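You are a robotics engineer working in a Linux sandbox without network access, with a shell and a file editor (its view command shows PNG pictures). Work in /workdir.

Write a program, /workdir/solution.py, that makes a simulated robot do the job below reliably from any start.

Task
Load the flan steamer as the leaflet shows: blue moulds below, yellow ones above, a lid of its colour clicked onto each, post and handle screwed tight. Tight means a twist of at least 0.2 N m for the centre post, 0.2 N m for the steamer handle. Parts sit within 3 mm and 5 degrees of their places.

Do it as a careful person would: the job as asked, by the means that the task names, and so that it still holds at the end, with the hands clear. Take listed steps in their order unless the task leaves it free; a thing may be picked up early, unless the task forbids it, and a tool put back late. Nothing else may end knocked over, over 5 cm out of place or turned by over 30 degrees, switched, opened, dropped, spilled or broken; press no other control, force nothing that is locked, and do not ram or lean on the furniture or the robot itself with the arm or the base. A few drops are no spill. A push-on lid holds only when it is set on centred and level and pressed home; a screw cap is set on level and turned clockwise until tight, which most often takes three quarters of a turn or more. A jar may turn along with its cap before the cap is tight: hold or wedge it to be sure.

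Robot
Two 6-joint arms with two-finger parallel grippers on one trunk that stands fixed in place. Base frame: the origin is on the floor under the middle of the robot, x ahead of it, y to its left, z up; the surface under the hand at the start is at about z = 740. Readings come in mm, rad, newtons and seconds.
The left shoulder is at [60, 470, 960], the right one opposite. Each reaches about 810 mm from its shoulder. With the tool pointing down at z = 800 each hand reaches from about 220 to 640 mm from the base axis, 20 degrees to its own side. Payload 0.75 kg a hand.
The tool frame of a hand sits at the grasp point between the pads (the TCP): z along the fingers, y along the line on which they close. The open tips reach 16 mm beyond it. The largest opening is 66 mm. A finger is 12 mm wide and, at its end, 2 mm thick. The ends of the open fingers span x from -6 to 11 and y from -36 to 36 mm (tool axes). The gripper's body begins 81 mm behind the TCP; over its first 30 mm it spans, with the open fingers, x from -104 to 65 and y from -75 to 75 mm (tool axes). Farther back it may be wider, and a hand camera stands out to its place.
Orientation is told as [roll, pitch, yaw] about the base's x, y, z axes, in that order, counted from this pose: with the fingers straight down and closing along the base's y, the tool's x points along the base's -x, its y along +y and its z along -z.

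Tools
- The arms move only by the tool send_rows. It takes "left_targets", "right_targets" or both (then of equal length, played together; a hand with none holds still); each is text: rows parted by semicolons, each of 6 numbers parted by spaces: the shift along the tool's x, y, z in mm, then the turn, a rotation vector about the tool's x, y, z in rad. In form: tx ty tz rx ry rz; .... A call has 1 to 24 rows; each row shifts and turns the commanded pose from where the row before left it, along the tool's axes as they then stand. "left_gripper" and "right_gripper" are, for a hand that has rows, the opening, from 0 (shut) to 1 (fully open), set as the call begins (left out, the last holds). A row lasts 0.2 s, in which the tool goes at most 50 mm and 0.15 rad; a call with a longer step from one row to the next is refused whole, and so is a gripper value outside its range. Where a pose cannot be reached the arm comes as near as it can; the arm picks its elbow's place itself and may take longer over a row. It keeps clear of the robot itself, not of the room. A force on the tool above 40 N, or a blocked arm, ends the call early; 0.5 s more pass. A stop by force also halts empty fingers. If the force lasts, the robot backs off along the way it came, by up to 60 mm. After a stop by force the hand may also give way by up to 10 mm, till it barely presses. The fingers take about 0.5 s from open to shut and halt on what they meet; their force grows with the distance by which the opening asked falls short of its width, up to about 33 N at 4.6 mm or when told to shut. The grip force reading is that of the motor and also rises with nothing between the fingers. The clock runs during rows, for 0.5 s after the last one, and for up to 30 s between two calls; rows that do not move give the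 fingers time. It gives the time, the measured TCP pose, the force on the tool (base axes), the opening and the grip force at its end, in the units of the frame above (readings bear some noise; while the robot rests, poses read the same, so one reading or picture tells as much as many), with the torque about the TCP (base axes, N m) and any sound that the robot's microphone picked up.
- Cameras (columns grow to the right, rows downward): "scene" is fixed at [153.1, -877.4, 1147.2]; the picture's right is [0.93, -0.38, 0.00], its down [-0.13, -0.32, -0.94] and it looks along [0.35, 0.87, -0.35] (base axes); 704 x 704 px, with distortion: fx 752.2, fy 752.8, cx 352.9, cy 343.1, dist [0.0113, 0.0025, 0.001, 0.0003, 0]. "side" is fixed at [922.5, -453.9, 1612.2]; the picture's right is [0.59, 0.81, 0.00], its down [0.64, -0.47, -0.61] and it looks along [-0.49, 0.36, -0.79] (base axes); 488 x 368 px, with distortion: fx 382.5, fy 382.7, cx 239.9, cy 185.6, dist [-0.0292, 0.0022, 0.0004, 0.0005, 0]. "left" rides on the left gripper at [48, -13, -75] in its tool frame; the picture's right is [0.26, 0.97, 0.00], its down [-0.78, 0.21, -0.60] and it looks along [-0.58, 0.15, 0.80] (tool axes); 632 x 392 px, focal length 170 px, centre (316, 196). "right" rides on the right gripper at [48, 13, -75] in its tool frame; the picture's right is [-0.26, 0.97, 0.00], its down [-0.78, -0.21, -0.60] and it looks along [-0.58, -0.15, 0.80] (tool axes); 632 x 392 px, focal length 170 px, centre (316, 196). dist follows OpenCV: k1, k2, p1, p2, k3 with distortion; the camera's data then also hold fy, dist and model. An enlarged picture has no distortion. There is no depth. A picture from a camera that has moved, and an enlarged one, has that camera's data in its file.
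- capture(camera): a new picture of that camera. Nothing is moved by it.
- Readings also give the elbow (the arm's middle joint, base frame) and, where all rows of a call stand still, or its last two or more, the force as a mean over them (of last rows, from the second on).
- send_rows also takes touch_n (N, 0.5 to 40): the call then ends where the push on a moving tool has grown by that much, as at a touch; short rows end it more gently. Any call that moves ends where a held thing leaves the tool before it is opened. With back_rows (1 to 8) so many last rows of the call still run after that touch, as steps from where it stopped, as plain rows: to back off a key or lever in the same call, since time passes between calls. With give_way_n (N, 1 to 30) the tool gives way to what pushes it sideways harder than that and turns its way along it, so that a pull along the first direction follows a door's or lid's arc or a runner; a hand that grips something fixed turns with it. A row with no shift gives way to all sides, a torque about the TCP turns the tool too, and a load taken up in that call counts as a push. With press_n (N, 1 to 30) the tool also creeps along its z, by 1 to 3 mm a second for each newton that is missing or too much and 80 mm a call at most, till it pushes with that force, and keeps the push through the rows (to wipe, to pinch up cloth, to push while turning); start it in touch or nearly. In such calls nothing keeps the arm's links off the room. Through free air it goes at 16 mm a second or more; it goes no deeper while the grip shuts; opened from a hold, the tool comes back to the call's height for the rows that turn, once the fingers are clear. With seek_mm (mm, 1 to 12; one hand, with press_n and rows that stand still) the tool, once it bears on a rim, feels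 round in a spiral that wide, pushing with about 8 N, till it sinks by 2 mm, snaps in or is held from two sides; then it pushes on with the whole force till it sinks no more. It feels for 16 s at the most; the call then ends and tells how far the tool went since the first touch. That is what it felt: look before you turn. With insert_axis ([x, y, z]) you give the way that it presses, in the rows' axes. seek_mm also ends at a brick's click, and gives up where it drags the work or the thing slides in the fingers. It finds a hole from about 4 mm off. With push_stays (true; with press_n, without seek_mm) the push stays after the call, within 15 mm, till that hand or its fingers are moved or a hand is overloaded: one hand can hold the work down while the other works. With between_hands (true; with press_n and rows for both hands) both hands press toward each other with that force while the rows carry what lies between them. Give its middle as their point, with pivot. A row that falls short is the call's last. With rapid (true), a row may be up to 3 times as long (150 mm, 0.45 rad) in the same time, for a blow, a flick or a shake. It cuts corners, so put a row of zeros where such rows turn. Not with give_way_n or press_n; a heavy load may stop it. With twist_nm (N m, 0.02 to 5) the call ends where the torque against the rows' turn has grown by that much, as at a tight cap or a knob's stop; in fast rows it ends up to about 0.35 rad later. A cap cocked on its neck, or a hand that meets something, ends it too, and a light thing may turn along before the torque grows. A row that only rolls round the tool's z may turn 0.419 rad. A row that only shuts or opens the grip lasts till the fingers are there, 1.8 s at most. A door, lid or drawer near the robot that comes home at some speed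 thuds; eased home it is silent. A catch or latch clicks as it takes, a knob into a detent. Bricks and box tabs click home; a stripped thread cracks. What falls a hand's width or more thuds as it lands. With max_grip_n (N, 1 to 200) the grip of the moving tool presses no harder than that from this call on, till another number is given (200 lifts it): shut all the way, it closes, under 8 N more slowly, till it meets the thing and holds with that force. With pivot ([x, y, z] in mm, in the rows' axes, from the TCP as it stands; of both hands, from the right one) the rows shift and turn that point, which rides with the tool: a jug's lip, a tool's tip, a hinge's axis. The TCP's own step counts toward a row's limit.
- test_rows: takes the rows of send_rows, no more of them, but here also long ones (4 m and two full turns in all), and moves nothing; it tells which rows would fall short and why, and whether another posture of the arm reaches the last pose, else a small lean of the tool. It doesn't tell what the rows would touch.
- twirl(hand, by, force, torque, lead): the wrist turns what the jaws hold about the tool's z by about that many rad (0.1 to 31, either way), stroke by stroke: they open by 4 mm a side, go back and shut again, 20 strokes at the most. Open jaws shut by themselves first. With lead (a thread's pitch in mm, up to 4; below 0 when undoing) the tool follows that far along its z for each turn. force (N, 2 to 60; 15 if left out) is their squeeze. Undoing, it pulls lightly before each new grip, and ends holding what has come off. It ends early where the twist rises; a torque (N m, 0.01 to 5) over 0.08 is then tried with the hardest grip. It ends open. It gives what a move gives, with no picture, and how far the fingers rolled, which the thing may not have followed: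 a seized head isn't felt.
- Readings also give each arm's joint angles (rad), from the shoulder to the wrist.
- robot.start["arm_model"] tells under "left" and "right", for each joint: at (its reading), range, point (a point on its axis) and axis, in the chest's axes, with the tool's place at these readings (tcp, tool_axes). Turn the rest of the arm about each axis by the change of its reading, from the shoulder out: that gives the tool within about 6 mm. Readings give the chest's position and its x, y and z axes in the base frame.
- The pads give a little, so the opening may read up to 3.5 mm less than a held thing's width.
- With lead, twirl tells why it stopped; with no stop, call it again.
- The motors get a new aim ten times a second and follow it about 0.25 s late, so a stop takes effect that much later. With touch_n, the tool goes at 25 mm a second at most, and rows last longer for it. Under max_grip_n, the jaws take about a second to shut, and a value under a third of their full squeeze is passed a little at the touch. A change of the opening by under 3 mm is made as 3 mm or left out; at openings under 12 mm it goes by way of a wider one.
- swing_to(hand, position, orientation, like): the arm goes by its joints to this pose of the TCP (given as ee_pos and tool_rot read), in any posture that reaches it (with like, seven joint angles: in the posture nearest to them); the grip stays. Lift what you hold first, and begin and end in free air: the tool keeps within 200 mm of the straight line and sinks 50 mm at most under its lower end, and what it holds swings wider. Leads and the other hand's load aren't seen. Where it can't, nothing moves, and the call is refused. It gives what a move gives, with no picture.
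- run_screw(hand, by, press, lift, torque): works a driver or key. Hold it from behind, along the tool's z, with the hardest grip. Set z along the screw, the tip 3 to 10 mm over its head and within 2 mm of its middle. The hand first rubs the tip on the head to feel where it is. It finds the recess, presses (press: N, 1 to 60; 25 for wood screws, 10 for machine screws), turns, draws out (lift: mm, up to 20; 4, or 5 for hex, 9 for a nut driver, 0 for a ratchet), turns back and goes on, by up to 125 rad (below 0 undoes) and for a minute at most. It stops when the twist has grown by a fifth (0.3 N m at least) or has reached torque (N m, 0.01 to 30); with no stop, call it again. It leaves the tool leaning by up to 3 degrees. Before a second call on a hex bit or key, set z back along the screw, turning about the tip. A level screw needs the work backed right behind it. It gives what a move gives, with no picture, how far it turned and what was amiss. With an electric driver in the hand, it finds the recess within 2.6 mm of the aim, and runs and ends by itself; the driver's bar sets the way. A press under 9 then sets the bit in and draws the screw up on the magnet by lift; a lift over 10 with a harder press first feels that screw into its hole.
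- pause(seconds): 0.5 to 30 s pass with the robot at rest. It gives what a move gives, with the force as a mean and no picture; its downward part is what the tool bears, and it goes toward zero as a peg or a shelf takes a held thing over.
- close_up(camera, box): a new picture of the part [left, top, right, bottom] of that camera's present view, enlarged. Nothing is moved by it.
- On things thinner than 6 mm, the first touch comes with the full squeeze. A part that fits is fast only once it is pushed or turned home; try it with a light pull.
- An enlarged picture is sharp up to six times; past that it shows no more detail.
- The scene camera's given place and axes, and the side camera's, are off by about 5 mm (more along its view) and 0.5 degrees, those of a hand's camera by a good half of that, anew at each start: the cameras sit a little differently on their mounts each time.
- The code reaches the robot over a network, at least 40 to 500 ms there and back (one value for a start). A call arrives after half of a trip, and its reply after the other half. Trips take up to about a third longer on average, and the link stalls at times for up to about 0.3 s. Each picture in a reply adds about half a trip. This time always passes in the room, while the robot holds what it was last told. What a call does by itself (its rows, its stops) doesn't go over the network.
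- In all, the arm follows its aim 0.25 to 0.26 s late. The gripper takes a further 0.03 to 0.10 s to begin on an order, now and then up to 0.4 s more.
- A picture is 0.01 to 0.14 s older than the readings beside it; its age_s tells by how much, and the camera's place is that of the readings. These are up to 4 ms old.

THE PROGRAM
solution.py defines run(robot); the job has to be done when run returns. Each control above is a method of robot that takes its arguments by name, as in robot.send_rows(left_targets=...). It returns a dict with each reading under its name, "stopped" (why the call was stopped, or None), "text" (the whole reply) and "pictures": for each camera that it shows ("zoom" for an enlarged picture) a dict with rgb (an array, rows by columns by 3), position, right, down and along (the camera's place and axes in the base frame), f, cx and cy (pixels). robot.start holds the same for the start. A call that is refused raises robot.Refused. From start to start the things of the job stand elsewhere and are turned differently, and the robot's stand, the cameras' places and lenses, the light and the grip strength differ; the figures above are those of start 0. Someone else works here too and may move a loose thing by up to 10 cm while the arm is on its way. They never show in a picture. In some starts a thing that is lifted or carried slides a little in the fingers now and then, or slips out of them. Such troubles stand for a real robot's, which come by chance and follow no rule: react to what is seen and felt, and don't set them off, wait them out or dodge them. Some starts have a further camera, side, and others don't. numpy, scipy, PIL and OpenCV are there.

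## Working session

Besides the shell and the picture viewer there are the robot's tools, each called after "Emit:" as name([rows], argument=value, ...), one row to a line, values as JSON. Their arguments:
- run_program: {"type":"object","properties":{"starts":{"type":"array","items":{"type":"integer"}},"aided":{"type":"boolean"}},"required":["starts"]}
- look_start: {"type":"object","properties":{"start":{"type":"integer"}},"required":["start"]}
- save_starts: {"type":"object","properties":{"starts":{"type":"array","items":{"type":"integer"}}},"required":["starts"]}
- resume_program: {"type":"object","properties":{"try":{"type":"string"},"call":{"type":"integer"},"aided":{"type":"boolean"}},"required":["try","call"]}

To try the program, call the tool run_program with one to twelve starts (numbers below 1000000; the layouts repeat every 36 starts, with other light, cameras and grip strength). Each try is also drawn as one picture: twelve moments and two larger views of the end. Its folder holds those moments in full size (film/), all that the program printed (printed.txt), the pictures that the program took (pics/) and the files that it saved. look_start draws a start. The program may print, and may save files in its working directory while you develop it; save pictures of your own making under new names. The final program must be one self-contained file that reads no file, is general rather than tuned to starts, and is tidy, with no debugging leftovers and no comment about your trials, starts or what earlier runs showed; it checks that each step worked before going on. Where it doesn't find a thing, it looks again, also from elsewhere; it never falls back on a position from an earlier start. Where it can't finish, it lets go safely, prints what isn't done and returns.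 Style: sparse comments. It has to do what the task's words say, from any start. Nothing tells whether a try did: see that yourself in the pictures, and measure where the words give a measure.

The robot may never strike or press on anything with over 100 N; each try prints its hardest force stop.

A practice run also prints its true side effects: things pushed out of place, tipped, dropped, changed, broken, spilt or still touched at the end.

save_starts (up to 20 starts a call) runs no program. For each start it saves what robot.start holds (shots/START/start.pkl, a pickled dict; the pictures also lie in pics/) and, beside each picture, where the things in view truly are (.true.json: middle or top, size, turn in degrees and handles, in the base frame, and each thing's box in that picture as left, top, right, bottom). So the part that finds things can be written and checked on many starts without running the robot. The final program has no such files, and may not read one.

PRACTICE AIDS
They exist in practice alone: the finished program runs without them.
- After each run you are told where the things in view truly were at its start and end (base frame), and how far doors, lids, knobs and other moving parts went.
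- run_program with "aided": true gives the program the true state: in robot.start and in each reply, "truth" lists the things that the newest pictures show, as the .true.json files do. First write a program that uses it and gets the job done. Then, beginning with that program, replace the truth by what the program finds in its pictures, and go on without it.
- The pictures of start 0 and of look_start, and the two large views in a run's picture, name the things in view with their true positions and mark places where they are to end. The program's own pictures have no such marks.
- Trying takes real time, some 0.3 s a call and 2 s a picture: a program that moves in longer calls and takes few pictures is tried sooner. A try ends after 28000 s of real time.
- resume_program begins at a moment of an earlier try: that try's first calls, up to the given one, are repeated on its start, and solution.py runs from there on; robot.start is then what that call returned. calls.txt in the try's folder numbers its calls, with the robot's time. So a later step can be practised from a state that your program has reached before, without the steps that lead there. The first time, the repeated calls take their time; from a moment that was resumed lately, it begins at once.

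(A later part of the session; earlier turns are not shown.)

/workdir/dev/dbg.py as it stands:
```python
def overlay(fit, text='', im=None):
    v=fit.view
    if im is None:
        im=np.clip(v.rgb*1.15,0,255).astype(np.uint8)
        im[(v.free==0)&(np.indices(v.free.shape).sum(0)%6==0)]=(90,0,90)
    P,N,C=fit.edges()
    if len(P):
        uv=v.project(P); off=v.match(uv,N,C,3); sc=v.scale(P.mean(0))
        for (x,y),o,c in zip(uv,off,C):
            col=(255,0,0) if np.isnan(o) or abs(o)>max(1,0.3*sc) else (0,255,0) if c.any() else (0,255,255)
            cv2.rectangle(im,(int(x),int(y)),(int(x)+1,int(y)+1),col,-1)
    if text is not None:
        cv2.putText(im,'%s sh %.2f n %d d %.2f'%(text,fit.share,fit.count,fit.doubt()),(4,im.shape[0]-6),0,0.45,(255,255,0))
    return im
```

```bash
cd /workdir/dev; ls -la; cat build.py; cat p1_vision.py
```

```text
total 224
drwxr-xr-x 2 agent agent  4096 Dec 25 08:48 .
drwxr-xr-x 7 agent agent  4096 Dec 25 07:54 ..
-rw-r--r-- 1 agent agent   883 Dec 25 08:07 an3.py
-rw-r--r-- 1 agent agent 31241 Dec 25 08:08 an3b.pkl
-rw-r--r-- 1 agent agent  2943 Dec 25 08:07 an3b.py
-rw-r--r-- 1 agent agent   770 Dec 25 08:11 an4.py
-rw-r--r-- 1 agent agent   711 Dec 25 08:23 b1.py
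-rw-r--r-- 1 agent agent  2416 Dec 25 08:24 b2.py
-rw-r--r-- 1 agent agent  1612 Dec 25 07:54 base0.py
-rw-r--r-- 1 agent agent   618 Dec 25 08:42 build.py
-rw-r--r-- 1 agent agent  2412 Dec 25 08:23 bundle.py
-rw-r--r-- 1 agent agent   689 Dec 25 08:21 dbg.py
-rw-r--r-- 1 agent agent   694 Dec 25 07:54 e1.py
-rw-r--r-- 1 agent agent  1355 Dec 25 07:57 e2.py
-rw-r--r-- 1 agent agent  1073 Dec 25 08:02 e3.py
-rw-r--r-- 1 agent agent  1596 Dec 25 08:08 e4.py
-rw-r--r-- 1 agent agent  1510 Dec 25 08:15 e5.py
-rw-r--r-- 1 agent agent  2593 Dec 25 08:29 f1.py
-rw-r--r-- 1 agent agent  2944 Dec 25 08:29 f2.py
-rw-r--r-- 1 agent agent  1563 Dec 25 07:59 geo1.py
-rw-r--r-- 1 agent agent  1964 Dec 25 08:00 geo2.py
-rw-r--r-- 1 agent agent  1543 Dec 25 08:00 geo3.py
-rw-r--r-- 1 agent agent   997 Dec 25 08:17 geo4.py
-rw-r--r-- 1 agent agent  2426 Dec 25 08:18 geo5.py
-rw-r--r-- 1 agent agent  1864 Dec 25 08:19 geo5b.py
-rw-r--r-- 1 agent agent   682 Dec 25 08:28 hb.py
-rw-r--r-- 1 agent agent  4901 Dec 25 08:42 hooks.py
-rw-r--r-- 1 agent agent  1228 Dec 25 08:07 kin.py
-rw-r--r-- 1 agent agent   912 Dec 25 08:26 layouts.py
-rw-r--r-- 1 agent agent   683 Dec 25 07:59 mont.py
-rw-r--r-- 1 agent agent 17058 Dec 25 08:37 p1_vision.py
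-rw-r--r-- 1 agent agent 13246 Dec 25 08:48 p2_arm.py
-rw-r--r-- 1 agent agent  6362 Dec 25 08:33 p3_task.py
-rw-r--r-- 1 agent agent  1147 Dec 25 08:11 plot.py
-rw-r--r-- 1 agent agent  1488 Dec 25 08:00 rackposes.pkl
-rw-r--r-- 1 agent agent  1860 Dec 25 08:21 t1.py
-rw-r--r-- 1 agent agent  1028 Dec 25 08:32 t2.py
-rw-r--r-- 1 agent agent  4298 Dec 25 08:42 x1.py
-rw-r--r-- 1 agent agent  1207 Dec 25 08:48 x2.py
import sys,re
final='final' in sys.argv; extra=[a for a in sys.argv[1:] if a.endswith('.py')]
rd=lambda f:open('/workdir/dev/'+f).read()
s=rd('p1_vision.py')+rd('p2_arm.py')+rd('p3_task.py')
if final: s=''.join(l for l in s.splitlines(True) if not l.rstrip().endswith('#D'))
else: s+='\n\n'+rd('dbg.py')+rd('hooks.py')+''.join('\n\n'+rd(e) for e in extra)
for a in sys.argv[1:]:
    if a.endswith('.pkl'):
        import base64,zlib; s+='\nSTATE = %r\n'%base64.b64encode(zlib.compress(open(a,'rb').read()))
compile(s,'solution.py','exec'); open('/workdir/solution.py','w').write(s); print(len(s.splitlines()),'lines')
"""Loads the flan steamer: racks, moulds, lids, centre post and handle. Lengths in mm, angles in rad."""
import cv2
import numpy as np

UP = np.array([0.0, 0.0, 1.0])
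TABLE = 740.0
DEG = np.pi / 180


# ---------------------------------------------------------------- geometry

def rot(vector):
    return cv2.Rodrigues(np.asarray(vector, float))[0]


def rotvec(R):
    skew = np.array([R[2, 1] - R[1, 2], R[0, 2] - R[2, 0], R[1, 0] - R[0, 1]]) / 2
    sine, cosine = np.linalg.norm(skew), (np.trace(R) - 1) / 2
    if sine < 1e-6:
        return skew if cosine > 0 else cv2.Rodrigues(np.ascontiguousarray(R))[0].ravel()
    return skew / sine * np.arctan2(sine, cosine)


def frame(position=(0, 0, 0), R=np.eye(3)):
    T = np.eye(4)
    T[:3, :3], T[:3, 3] = R, position
    return T


def upright(position, yaw=0.0):
    return frame(position, rot([0, 0, yaw]))


def inv(T):
    return frame(-T[:3, :3].T @ T[:3, 3], T[:3, :3].T)


def apply(T, points):
    return np.asarray(points, float) @ T[:3, :3].T + T[:3, 3]


def nudged(T, step):
    return frame(T[:3, 3] + step[:3], rot(step[3:]) @ T[:3, :3])


def difference(A, B):
    return np.r_[A[:3, 3] - B[:3, 3], rotvec(A[:3, :3] @ B[:3, :3].T)]


def raised(T, height):
    return frame(T[:3, 3] + height * UP, T[:3, :3])


def orthonormal(M):
    u, _, v = np.linalg.svd(np.asarray(M, float))
    return u @ v


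def polar(radius, angle, z=0.0):
    return np.array([radius * np.cos(angle), radius * np.sin(angle), z])


def wrap(angle, period=2 * np.pi):
    return (angle + period / 2) % period - period / 2


def yaw_of(T):
    return np.arctan2(T[1, 0] - T[0, 1], T[0, 0] + T[1, 1])


def lean_of(T):
    return np.arccos(np.clip(T[2, 2], -1, 1))


def apart(a, b):
    return float(np.hypot(a[0] - b[0], a[1] - b[1]))


# ---------------------------------------------------------------- shapes of the parts

# Look of each material: log(R/G), log(B/G), and darkness.
LOOKS = {"table": (0.33, -0.30, 0), "blue": (-0.62, 0.55, 0), "yellow": (0.22, -1.35, 0), "red": (0.95, -0.1, 0),
         "cream": (0.07, -0.12, 0), "steel": (0.04, -0.05, 0), "dark": (0.03, -0.03, -1.1),
         "cocoa": (0.32, -0.28, 0), "custard": (0.11, -0.45, 0), "mirror": (0.2, -0.2, 0)}
MATERIALS = list(LOOKS)
LOOK = np.array(list(LOOKS.values()))
MIRROR = MATERIALS.index("mirror")


class Shape:
    """Turned solids; a profile lists r, z, material, r, z, material, ..., r, z."""

    def __init__(self, *profiles):
        faces = []
        for centre, p in profiles:
            faces += [(*centre[:2], p[i], p[i + 1], p[i + 3], p[i + 4], MATERIALS.index(p[i + 2]))
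                      for i in range(0, len(p) - 2, 3)]
        self.faces = np.array(faces, float)
        circles = np.unique(np.r_[self.faces[:, [0, 1, 2, 3]], self.faces[:, [0, 1, 4, 5]]], axis=0)
        self.circles = circles[circles[:, 2] > 0]
        self.radius = (np.hypot(self.circles[:, 0], self.circles[:, 1]) + self.circles[:, 2]).max()
        self.height = self.faces[:, [3, 5]].max()

    def cast(self, eye, rays):
        """Distance to the first face that each ray meets, and its material."""
        cx, cy, r0, z0, r1, z1, material = self.faces.T
        dx, dy, dz = rays.T[:, :, None]
        ox, oy, flat = eye[0] - cx, eye[1] - cy, z0 == z1
        slope = (r1 - r0) / np.where(flat, 1, z1 - z0)
        re = r0 + slope * (eye[2] - z0)
        with np.errstate(all="ignore"):
            a = dx * dx + dy * dy - (slope * dz) ** 2
            b = ox * dx + oy * dy - re * slope * dz
            root = np.sqrt(b * b - a * (ox * ox + oy * oy - re * re))
            t = (z0 - eye[2]) / dz
            r = np.hypot(ox + t * dx, oy + t * dy)
            best = np.where(flat & (t > 0) & ((r - r0) * (r - r1) <= 0), t, np.inf)
            for t in ((-b - root) / a, (-b + root) / a):
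                z = eye[2] + t * dz
                best = np.where(~flat & (t > 0) & ((z - z0) * (z - z1) <= 0) & (t < best), t, best)
        return best.min(1), material[best.argmin(1)].astype(int)

    def contours(self, eye, spacing):
        """Points and tangents on all circles and on the outlines of all cones."""
        points, tangents = [], []
        for cx, cy, r, z in self.circles:
            a = np.linspace(0, 2 * np.pi, int(np.clip(2 * np.pi * r / spacing, 10, 130)), endpoint=False)
            points.append(np.c_[cx + r * np.cos(a), cy + r * np.sin(a), np.full(len(a), z)])
            tangents.append(np.c_[-np.sin(a), np.cos(a), 0 * a])
        for cx, cy, r0, z0, r1, z1, _ in self.faces:
            if z1 - z0 < 2 * spacing:
                continue
            cosine = (r0 + (r1 - r0) / (z1 - z0) * (eye[2] - z0)) / max(apart(eye, (cx, cy)), 1e-6)
            if abs(cosine) < 1:
                for a in np.arctan2(eye[1] - cy, eye[0] - cx) + np.arccos(cosine) * np.array([-1, 1]):
                    low, high = polar(r0, a, z0) + [cx, cy, 0], polar(r1, a, z1) + [cx, cy, 0]
                    n = int((z1 - z0) / spacing)
                    points.append(low + (np.arange(n)[:, None] + 0.5) / n * (high - low))
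                    tangents.append(np.tile((high - low) / np.linalg.norm(high - low), (n, 1)))
        return np.concatenate(points), np.concatenate(tangents)


AXIS = (0, 0)
RING_RADIUS, PLATE, HUB = 54.0, 3.0, 20.0
BOSS, POST_HEAD, STUD, MOULD_HEIGHT = 18.0, 68.0, 31.0, 45.0
RINGS = [polar(RING_RADIUS, a * DEG, PLATE) for a in (0, 120, 240)]
HOLES = [polar(r, (a + b) * DEG, PLATE) for a in (60, 180, 300)
         for r, b in ((35, 0), (52, 0), (69, 0), (69, 13), (69, -13))]
PAN = Shape((AXIS, (88, 0, "red", 97, 6, "red", 97, 23, "red", 96, 24, "red", 91.7, 24, "red", 91, 6, "cream",
                    24, 6, "mirror", 22, BOSS, "steel", 4, BOSS, "mirror", 4, 47.8, "mirror", 3, 49, "steel", 0, 49)))
RACK = Shape((AXIS, (82, 0.8, "mirror", 82, PLATE, "steel", 11, PLATE, "steel", 11, HUB, "steel", 0, HUB)),
             *[(c, (27.8, PLATE, "steel", 27.8, 9.5, "steel", 25, 9.5, "steel", 24.3, PLATE)) for c in RINGS],
             *[(c, (3.9, PLATE + 0.05, "dark", 0, PLATE + 0.05)) for c in HOLES])
MOULDS = {colour: Shape((AXIS, (0, 0, colour, 21, 0, colour, 22.6, 2, colour, 27.6, 42.4, "mirror", 28, 42.4, "mirror",
                                28, MOULD_HEIGHT, "steel", 26.4, MOULD_HEIGHT, filling, 25.5, 36, filling, 0, 36)))
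          for colour, filling in (("blue", "cocoa"), ("yellow", "custard"))}
LIDS = {colour: Shape((AXIS, (0, 0, colour, 31.3, 0, colour, 31.3, 5.8, colour, 30.4, 8.6, colour, 7, 10.5, "dark",
                              8.5, 22.5, "dark", 6.6, 24.9, "dark", 0, 24.9))) for colour in ("blue", "yellow")}
POST = Shape((AXIS, (9, 0, "mirror", 9, 51, "mirror", 15, 52.5, "mirror", 15, 67, "steel", 14.2, POST_HEAD, "steel",
                     4, POST_HEAD, "mirror", 4, 97.8, "mirror", 3, 99, "steel", 0, 99)))
HANDLE = Shape((AXIS, (9, 0, "mirror", 9, 49.5, "dark", 9.5, 49.5, "dark", 17.9, 56.3, "dark", 17.9, 70, "dark",
                       12.4, 75, "dark", 0, 76)))


# ---------------------------------------------------------------- pictures

class View:
    """One picture with its camera's pose; `hidden` are convex clouds of points that block it."""

    def __init__(self, picture, pose, hidden=()):
        self.pose, self.f = pose, picture["f"]
        self.centre = np.array([picture["cx"], picture["cy"]])
        self.rgb = cv2.GaussianBlur(np.asarray(picture["rgb"], np.float32), (0, 0), 0.6)
        log = np.log(cv2.GaussianBlur(self.rgb, (0, 0), 0.6) + 12)
        self.look = np.dstack([log[..., 0] - log[..., 1], log[..., 2] - log[..., 1], log.max(2)])
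        self.size = np.array(self.rgb.shape[1::-1])
        self.free = np.ones(self.rgb.shape[:2], np.uint8)
        for cloud in hidden:
            cv2.fillConvexPoly(self.free, cv2.convexHull(self.project(cloud).astype(np.int32)), 0)
        self.free = cv2.erode(self.free, np.ones((9, 9), np.uint8), borderValue=0)

    def project(self, points):
        local = apply(inv(self.pose), points)
        return local[:, :2] / np.maximum(local[:, 2:], 3) * self.f + self.centre

    def rays(self, uv):
        rays = np.c_[(uv - self.centre) / self.f, np.ones(len(uv))] @ self.pose[:3, :3].T
        return rays / np.linalg.norm(rays, axis=1)[:, None]

    def sees(self, points):
        uv = np.clip(self.project(points), 0, self.size - 1).round().astype(int)
        return (self.free[uv[:, 1], uv[:, 0]] > 0) & (apply(inv(self.pose), points)[:, 2] > 15)

    def scale(self, point):
        """Pixels per mm at a point."""
        return self.f / np.linalg.norm(point - self.pose[:3, 3])

    def cast(self, uv, bodies):
        rays = self.rays(uv)
        depth, material = np.full(len(uv), np.inf), np.zeros(len(uv), int)
        for shape, pose in bodies:
            eye, local = apply(inv(pose), self.pose[:3, 3]), rays @ pose[:3, :3]
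            miss = np.linalg.norm(np.cross(local, [0, 0, shape.height / 2] - eye), axis=1)
            near = np.flatnonzero(miss < np.hypot(shape.radius, shape.height / 2))
            if len(near):
                d, m = shape.cast(eye, local[near])
                material[near] = np.where(d < depth[near], m, material[near])
                depth[near] = np.minimum(d, depth[near])
        return depth, material

    def edges(self, bodies, others=()):
        """The bodies' visible edges: points, normals in the picture, and the change of look across them."""
        points, tangents, eye = [], [], self.pose[:3, 3]
        for shape, pose in bodies:
            p, t = shape.contours(apply(inv(pose), eye), max(4 / self.scale(pose[:3, 3]), 1.2))
            points.append(apply(pose, p))
            tangents.append(t @ pose[:3, :3].T)
        points, tangents = np.concatenate(points), np.concatenate(tangents)
        seen = self.sees(points)
        points, tangents = points[seen], tangents[seen]
        uv = self.project(points)
        normals = (self.project(points + 0.1 * tangents) - uv)[:, ::-1] * [1, -1]
        normals /= np.linalg.norm(normals, axis=1)[:, None] + 1e-9
        depth, material = self.cast(np.r_[uv + 0.35 * normals, uv - 0.35 * normals], [*bodies, *others])
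        depth, (outer, inner) = depth.reshape(2, -1), material.reshape(2, -1)
        change = LOOK[outer] - LOOK[inner]
        faint = np.linalg.norm(change, axis=1) < 0.3
        change[faint] = 0
        keep = (np.abs(depth.min(0) - np.linalg.norm(points - eye, axis=1)) < 2 + 4 / self.scale(bodies[0][1][:3, 3]))
        keep &= (outer != inner) & (~faint | (outer == MIRROR) | (inner == MIRROR))
        return points[keep], normals[keep], change[keep]

    def across(self, image, uv, normals, offsets):
        at = (uv[:, None] + normals[:, None] * offsets[..., None]).astype(np.float32)
        return cv2.remap(image, at[..., 0], at[..., 1], cv2.INTER_LINEAR, borderMode=cv2.BORDER_REPLICATE)

    def responses(self, uv, normals, change, reach):
        """How well the picture matches each edge at whole pixels from -reach to reach; 1 is as expected."""
        look = self.across(self.look, uv, normals, np.arange(-reach - 1.5, reach + 2))
        step = look[:, 3:] - look[:, :-3]
        strength = (change ** 2).sum(1)[:, None]
        signed = np.einsum("ntc,nc->nt", step, change) / np.maximum(strength, 1e-6)
        plain = np.linalg.norm(step, axis=2)
        return np.where(strength > 0, signed + 0.5 * np.tanh(plain / 0.5) * (signed > -0.1), np.tanh(plain / 0.4))

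    def match(self, uv, normals, change, reach):
        """Offset of the best match along each normal, nan where there is none."""
        response = self.responses(uv, normals, change, reach + 1)
        mid, t = response[:, 1:-1], np.arange(-reach, reach + 1)
        peak = (mid >= response[:, :-2]) & (mid >= response[:, 2:]) & (mid > 0.25)
        score = peak * np.sqrt(np.clip(mid, 0, 1.5)) * np.exp(-(t / reach) ** 2)
        offsets = t[score.argmax(1)][:, None] + np.arange(-2, 2.1, 0.5)
        slope = (np.diff(self.across(self.rgb, uv, normals, offsets), axis=1) ** 2).sum(2) + 1e-3
        found = (slope * (offsets[:, 1:] - 0.25)).sum(1) / slope.sum(1)
        return np.where(peak.any(1), found, np.nan)

    def jacobian(self, points, normals, centre):
        """Pixels along each normal per shift, and per turn about the centre."""
        local = apply(inv(self.pose), points)
        slope = np.c_[normals, -(normals * local[:, :2]).sum(1) / local[:, 2]] * (self.f / local[:, 2:])
        slope = slope @ self.pose[:3, :3].T
        return np.c_[slope, np.cross(points - centre, slope)]


class Fit:
    """Where a rigid group of bodies really stands in a view, starting from a guess of its pose.

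    `spread` is how far the guess may be off (mm across, mm up, rad of lean, rad of yaw); `search` widens the
    first step by so many mm, `search_yaw` by so many rad."""

    def __init__(self, view, pose, parts, others=(), spread=(5, 3, 0.03, 0.03), search=0.0, search_yaw=0.0):
        self.view, self.pose, self.parts, self.others = view, pose, parts, others
        self.share, self.count, self.information = 0.0, 0, np.zeros((6, 6))
        self.prior = np.diag(1 / np.array(spread, float)[[0, 0, 1, 2, 2, 3]] ** 2)
        if search:
            self.search(search, search_yaw)
        if search > 15 or search_yaw:
            self.search(5, min(search_yaw, 0.05))
        guess = self.pose
        for reaches in ((2.5, 1.5), (1.0, 0.6, 0.6)):
            self.refine(guess, reaches)

    def edges(self):
        return self.view.edges([(shape, self.pose @ place) for shape, place in self.parts], self.others)

    def search(self, span, turn):
        points, normals, change = self.edges()
        if len(points) < 12:
            return
        some = np.unique(np.linspace(0, len(points) - 1, 260).astype(int))
        points, normals, change = points[some], normals[some], change[some]
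        view, centre = self.view, self.pose[:3, 3]
        step = max(span / 16, 1.2 / view.scale(centre), 0.7)
        ticks = np.arange(-round(span / step), round(span / step) + 1) * step
        shifts = np.array([(x, y, 0) for x in ticks for y in ticks if np.hypot(x, y) <= span + step / 2])
        width = max(1.5, 0.75 * step * view.scale(centre))
        look = cv2.GaussianBlur(view.look, (0, 0), width / 2) if width > 1.6 else view.look
        strength, best = (change ** 2).sum(1), (-np.inf, None)
        for yaw in np.linspace(-turn, turn, 2 * int(np.ceil(turn / 0.035)) + 1):
            R = rot(self.pose[:3, 2] * yaw)
            moved = ((points - centre) @ R.T + centre + shifts[:, None]).reshape(-1, 3)
            uv = view.project(moved).reshape(len(shifts), -1, 2)
            a, b = (cv2.remap(look, (uv + s * width * normals).astype(np.float32), None, cv2.INTER_LINEAR,
                              borderMode=cv2.BORDER_REPLICATE) for s in (1, -1))
            signed = np.clip(np.einsum("snc,nc->sn", a - b, change) / np.maximum(strength, 1e-6), -0.3, 0.8)
            score = np.where(strength > 0, signed, np.minimum(np.linalg.norm(a - b, axis=2), 0.3))
            score = (score * view.sees(moved).reshape(len(shifts), -1)).sum(1)
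            if score.max() > best[0]:
                best = score.max(), frame(centre + shifts[score.argmax()], R @ self.pose[:3, :3])
        self.pose = best[1]

    def refine(self, guess, reaches):
        points, normals, change = self.edges()
        self.share, self.count = 0.0, len(points)
        if self.count < 12:
            return
        view, local = self.view, apply(inv(self.pose), points)
        scale = view.scale(points.mean(0))
        weight = np.where(change.any(1), 1, 0.4) * min(1, 40 / self.count) / 0.35 ** 2
        for reach in reaches:
            reach = int(np.clip(np.ceil(reach * scale), 2, 14))
            uv = view.project(apply(self.pose, local))
            offsets = view.match(uv, normals, change, reach)
            found = ~np.isnan(offsets)
            targets = uv + np.nan_to_num(offsets)[:, None] * normals
            for softness in (reach / 2, reach / 3, max(reach / 5, 0.5)):
                points = apply(self.pose, local)
                error = ((targets - view.project(points)) * normals).sum(1)
                J = view.jacobian(points, normals, self.pose[:3, 3])
                w = weight * found / (1 + (error / softness) ** 2) ** 2
                self.information = J.T * w @ J
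                step = np.linalg.solve(self.information + self.prior,
                                       J.T @ (w * error) - self.prior @ difference(self.pose, guess))
                self.pose = nudged(self.pose, step)
        self.share = float(np.average(found & (np.abs(error) < max(1.0, 0.3 * scale)), weights=weight))

    def doubt(self):
        """Standard deviation across, from the picture and the guess together."""
        return float(np.sqrt(np.linalg.eigvalsh(np.linalg.inv(self.information + self.prior)[:2, :2]).max()))

    def good(self, share=0.55, count=25):
        return self.share >= share and self.count >= count


def alone(shape):
    return [(shape, np.eye(4))]
```

```bash
cd /workdir/dev; cat p2_arm.py
```

```text
# ---------------------------------------------------------------- the arms

TIP = np.array([3.5, 0.0, 16.0])
FULL_WIDTH, WRIST, REACH = 66.0, 200.0, 592.0
JOINTS = [0, 1, 3, 4, 5, 6]
STIFFNESS = np.array([43, 250, 227, 10, 37, 10]) * 1e3
DOWN = np.diag([-1.0, 1.0, -1.0])


def tool_axes(azimuth, tilt):
    """Fingers down, then tilted outward about the line on which they close."""
    return rot([0, 0, azimuth]) @ rot([0, -tilt, 0]) @ DOWN


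def finger(side, width, heights=(0, 45, 62)):
    return TIP + [(x, side * (width / 2 + y), -h) for h in heights for x in (-4.8 - 0.34 * h, 4.8 + 0.21 * h)
                  for y in (0.09 * h, 2.4 + 0.4 * h)]


def blinds(width):
    """The parts of the hand that its camera sees, as convex clouds."""
    root = ((17, -32), (24, -38), (28, -47), (28, -70), (-26, -70), (-22, -45))
    return [*(finger(side, width) for side in (1, -1)), block((-32, -76, -68), (20, 76, -68), 200),
            *(np.array([(x, side * (width / 2 + y), z) for x, z in root for y in (8, 27)]) for side in (1, -1))]


def block(low, high, step=16):
    axes = [np.linspace(a, b, int(np.ceil((b - a) / step)) + 1) for a, b in zip(low, high)]
    return np.array(np.meshgrid(*axes)).reshape(3, -1).T


HAND_BODY = np.r_[block((-32, -76, -102), (28, 76, -68)), block((28, -25, -92), (65, 25, -62)),
                  block((-110, -25, -138), (-32, 25, -88), 26), block((-33, -36, -230), (33, 36, -102), 33)]


def hand_cloud(width):
    heights = np.arange(0, 80, 8)
    return np.r_[HAND_BODY, finger(1, width, heights), finger(-1, width, heights)]


def blend(A, B, part):
    return nudged(A, part * difference(B, A))


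class Arm:
    """One arm. `hand` is its true pose, from the joint readings and their offsets as learnt from pictures."""

    def __init__(self, robot, name):
        self.robot, self.name, self.side = robot, name, 1 if name == "left" else -1
        start, model = robot.start, robot.start["arm_model"][name]
        chest = frame(start["chest position"], orthonormal(np.transpose(start["chest axes"])))
        self.home, self.limits = np.array(model["at"])[JOINTS], np.array(model["range"])[JOINTS]
        self.points = apply(chest, model["point"])[JOINTS]
        self.axes = np.array(model["axis"])[JOINTS] @ chest[:3, :3].T
        self.axes /= np.linalg.norm(self.axes, axis=1)[:, None]
        self.tool = chest @ frame(model["tcp"], orthonormal(np.transpose(model["tool_axes"])))
        self.shoulder = self.points[1]
        self.offsets, self.variance = np.zeros(6), np.diag(np.array([5, 12, 12, 50, 50, 40]) ** 2 * 1e-6)
        self.extra_lag = np.zeros((2, 6))
        self.load = None
        self.take(start)
        self.aim = self.q.copy()
        s = self.side
        self.mount = frame((48.1, -12.85 * s, -75), orthonormal(
            [[0.2562 * s, -0.7758, -0.5767], [0.9666, 0.2057 * s, 0.1527 * s], [0, -0.5966, 0.8025]]))

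    def take(self, reply):
        self.reply = reply
        self.q = np.array(reply[self.name + "_joint angles"])[JOINTS]
        self.width = reply[self.name + "_width"]
        record(self, reply)  #D
        return reply

    @property
    def hand(self):
        return self.fk(self.q + self.offsets)

    def chain(self, q):
        T, axes, points = np.eye(4), [], []
        for axis, point, angle in zip(self.axes, self.points, q - self.home):
            axes.append(T[:3, :3] @ axis)
            points.append(apply(T, point))
            R = rot(axis * angle)
            T = T @ frame(point - R @ point, R)
        return T @ self.tool, np.array(axes), np.array(points)

    def fk(self, q):
        return self.chain(q)[0]

    def jacobian(self, q, point):
        _, axes, points = self.chain(q)
        return np.r_[np.cross(axes, point - points).T, axes.T]

    def ik(self, goal, q):
        """Joint readings at which the hand truly has this pose, or None."""
        q = q + self.offsets
        for _ in range(30):
            pose = self.fk(q)
            step = np.linalg.lstsq(self.jacobian(q, pose[:3, 3]), difference(goal, pose), rcond=None)[0]
            q = q + step / max(1, np.abs(step).max() / 0.3)
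            if np.abs(step).max() < 1e-4:
                return q - self.offsets
        return None

    def stretch(self, goal):
        return np.linalg.norm(goal[:3, 3] - WRIST * goal[:3, 2] - self.shoulder)

    def bearing(self, point):
        return np.arctan2(point[1] - self.shoulder[1], point[0] - self.shoulder[0])

    def calibrate(self, fit, height):
        """Learns the joints' offsets from a thing known to stand level at this height; gives the change of pose."""
        before, pose = self.hand, fit.pose
        H = self.jacobian(self.q + self.offsets, pose[:3, 3])[2:5]
        noise = np.linalg.inv(fit.information + fit.prior)[2:5, 2:5] * 4 + np.diag([2.0, 0.006, 0.006]) ** 2
        error = np.array([height - pose[2, 3], pose[1, 2], -pose[0, 2]])
        gain = self.variance @ H.T @ np.linalg.inv(H @ self.variance @ H.T + noise)
        self.offsets = self.offsets + gain @ error
        self.variance = (np.eye(6) - gain @ H) @ self.variance + np.diag([0, 0.3, 0.3, 0.6, 0.6, 0.3]) ** 2 * 1e-6
        return self.hand @ inv(before)

    def find_mount(self, picture):
        """Corrects the camera's place on the hand by the outlines of the fingertips; tells if they were seen."""
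        view, lines = View(picture, self.mount), []
        for side in (1, -1):
            corner = finger(side, self.width, (0, 34))
            for a, b, n in ((7, 3, 30), (2, 0, 12), (0, 4, 30)):
                along = np.linspace(0.1, 0.9, n)[:, None] * (corner[b] - corner[a])
                lines.append(np.c_[corner[a] + along, np.tile(side * (corner[a] - corner[b]), (n, 1))])
        points, tangents = np.hsplit(np.concatenate(lines), 2)
        normals = (view.project(points + 1e-3 * tangents) - view.project(points))[:, ::-1] * [1, -1]
        normals /= np.linalg.norm(normals, axis=1)[:, None]
        shifts, scale = block([-14] * 3, [14] * 3, 1.4), view.scale(TIP)
        uv = view.project((points[::3] + shifts[:, None]).reshape(-1, 3)).reshape(len(shifts), -1, 2)
        outside, inside = (cv2.remap(view.look[..., 2], (uv + s * scale * normals[::3]).astype(np.float32), None,
                                     cv2.INTER_LINEAR, borderMode=cv2.BORDER_REPLICATE) for s in (1.4, -1.4))
        eye, prior = self.mount[:3, 3], np.diag(1 / np.array([6, 6, 6, 0.008, 0.008, 0.008]) ** 2)
        change = np.r_[shifts[np.minimum(outside - inside, 0.6).sum(1).argmax()], 0, 0, 0]
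        for reach in (2.5, 1.5, 1, 1, 1):
            reach, moved = int(np.ceil(reach * scale)), apply(nudged(frame(eye), change), points - eye)
            offsets = view.match(view.project(moved), normals, np.tile(UP, (len(points), 1)), reach)
            weight = np.nan_to_num(2 / (1 + (2 * offsets / reach) ** 2) ** 2)
            J = view.jacobian(moved, normals, eye + change[:3])
            change += np.linalg.solve(J.T * weight @ J + prior, J.T @ np.nan_to_num(weight * offsets) - prior @ change)
        seen = np.mean(np.abs(offsets) < 0.4 * scale) > 0.65
        log("mount", self.name, change * [1, 1, 1, 57, 57, 57], np.mean(np.abs(offsets) < 0.4 * scale))  #D
        if seen:
            self.mount = frame(eye) @ inv(nudged(frame(eye), change)) @ self.mount
        return seen

    def view(self, points=None):
        """A picture of the hand's camera, enlarged to show the given points."""
        camera, zoom = self.hand @ self.mount, 1
        lens = self.robot.start["pictures"][self.name]
        size = np.array(lens["rgb"].shape[1::-1])
        if points is not None:
            local = apply(inv(camera), points)
            uv = np.clip(local[:, :2] / np.maximum(local[:, 2:], 3) * lens["f"] + [lens["cx"], lens["cy"]], 0, size)
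            zoom = min((size / (np.ptp(uv, axis=0) + 10)).min(), 5.5)
        if zoom > 1.2:
            half = size / zoom / 2
            middle = np.clip((uv.min(0) + uv.max(0)) / 2, half, size - half)
            box = [int(round(v)) for v in (*(middle - half), *(middle + half))]
            picture = self.robot.close_up(camera=self.name, box=box)["pictures"]["zoom"]
        else:
            picture = self.robot.capture(camera=self.name)["pictures"][self.name]
        return View(picture, camera, [apply(self.hand, cloud) for cloud in blinds(self.width)])

    def lag(self, q, rising):
        """How far each joint's command lies from the joint, as friction and weight hold it back."""
        lever = apart(self.chain(q)[2][4], self.shoulder)
        up, down = [4.5, -0.016 * lever, -2, 2.5, 3, 5], [-4.5, -0.07 * lever, -19, -2.5, -3, -5]
        return np.where(rising, up, down) * 1e-3 + np.where(rising, self.extra_lag[1], self.extra_lag[0])

    def sync(self):
        """Sets the commanded pose outright, which rows then count from."""
        self.aim = self.q + (self.lag(self.q, True) + self.lag(self.q, False)) / 2
        pose = self.fk(self.aim)
        R = pose[:3, :3] @ DOWN
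        angles = [np.arctan2(R[2, 1], R[2, 2]), -np.arcsin(R[2, 0]), np.arctan2(R[1, 0], R[0, 0])]
        self.take(self.robot.swing_to(hand=self.name, position=pose[:3, 3].tolist(),
                                      orientation=[float(a) for a in angles], like=np.insert(self.q, 2, 0).tolist()))

    def send(self, rows, width=None, **options):
        if width is not None:
            options[self.name + "_gripper"] = float(np.clip(width / FULL_WIDTH, 0, 1))
        options[self.name + "_targets"] = "; ".join(" ".join(f"{v:.5f}" for v in row) for row in rows)
        reply = self.take(self.robot.send_rows(**options))
        if reply["stopped"]:
            self.aim = self.q.copy()
        return reply

    def grip(self, width, rows=1, **options):
        return self.send(np.zeros((rows, 6)), width, **options)

    def path(self, goals, pace):
        """Joint readings along straight lines through the goals, one for each row, or None."""
        path, pose = [self.q], self.hand
        for goal in goals:
            step = difference(goal, pose)
            n = int(np.ceil(max(np.linalg.norm(step[:3]) / pace, np.linalg.norm(step[3:]) / 0.13, 1)))
            for k in range(n):
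                path.append(self.ik(blend(pose, goal, (k + 1) / n), path[-1]))
                if path[-1] is None:
                    return None
            pose = goal
        return path[1:]

    def move(self, *goals, pace=40.0, focus=TIP, width=None, free=True, slack=0.01, rest=1):
        """Moves through the goals, placing the point `focus` of the hand as exactly as the joints allow."""
        path = self.path(goals, pace)
        if path is None:
            raise Trouble(f"the {self.name} hand can't reach {goals[-1][:3, 3].round()}")
        # The wrist's joints stick and slip, so small turns are left out and the others make up for them.
        idle = np.abs(np.array(path) - self.q).max(0) < np.array([0, 0, 0, 1, 1, 1.5]) * slack
        for q in path:
            J = self.jacobian(q + self.offsets, apply(self.fk(q + self.offsets), focus))[:3]
            q[:3] += np.linalg.solve(J[:, :3], J @ (idle * (q - self.q)))
            q[idle] = self.q[idle]
        at, first, rows, rising, moved = self.q.copy(), self.q, [], np.zeros(6, bool), np.zeros(6)
        for q in path:
            going = np.abs(q - at) > 0.0009
            moved = np.where(going & (rising != (q > at)), 0, moved) + going * np.abs(q - at)
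            rising, at = np.where(going, q > at, rising), np.where(going, q, at)
            aim = np.where(going, q + self.lag(q, rising), self.aim)
            rows += self.rows(self.fk(self.aim), self.fk(aim))
            self.aim = aim
        rows += [np.zeros(6)] * rest
        for k in range(0, len(rows), 24):
            stopped = self.send(rows[k:k + 24], width)["stopped"]
            if stopped:
                return stopped
        if free:
            miss = np.clip(at - self.q, -0.012, 0.012) * np.where(moved > 0.012, 0.35, 0.1 * (moved > 0))
            self.extra_lag += miss * np.where([~rising, rising], 1, 0.25)
        log("  move", self.name[0], len(rows), apply(self.hand, focus) - apply(goals[-1], focus), "dq", ((self.q - at) * 1e3).round(), "by", ((at - first) * 1e3).round(), "F", self.reply[self.name + "_wrist_force"], level=2)  #D
        return None

    def push(self, force, focus=TIP, rows=3):
        """Bears on what the point `focus` of the hand touches with this force, by the joints' own springiness."""
        torque = force @ self.jacobian(self.q + self.offsets, apply(self.hand, focus))[:3]
        rising, falling = self.lag(self.q, True), self.lag(self.q, False)
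        share = 0.5 + 0.5 * np.tanh(torque / STIFFNESS / 0.02)
        aim = self.q + share * rising + (1 - share) * falling + torque / STIFFNESS
        rows, self.aim = self.rows(self.fk(self.aim), self.fk(aim), rows), aim
        return self.send(rows)

    @staticmethod
    def rows(A, B, least=1):
        step = difference(B, A)
        n = max(int(max(np.linalg.norm(step[:3]) / 49.5, np.linalg.norm(step[3:]) / 0.148)) + 1, least)
        return [(step.reshape(2, 3) @ blend(A, B, k / n)[:3, :3]).ravel() / n for k in range(n)]


class Trouble(Exception):
    pass
```

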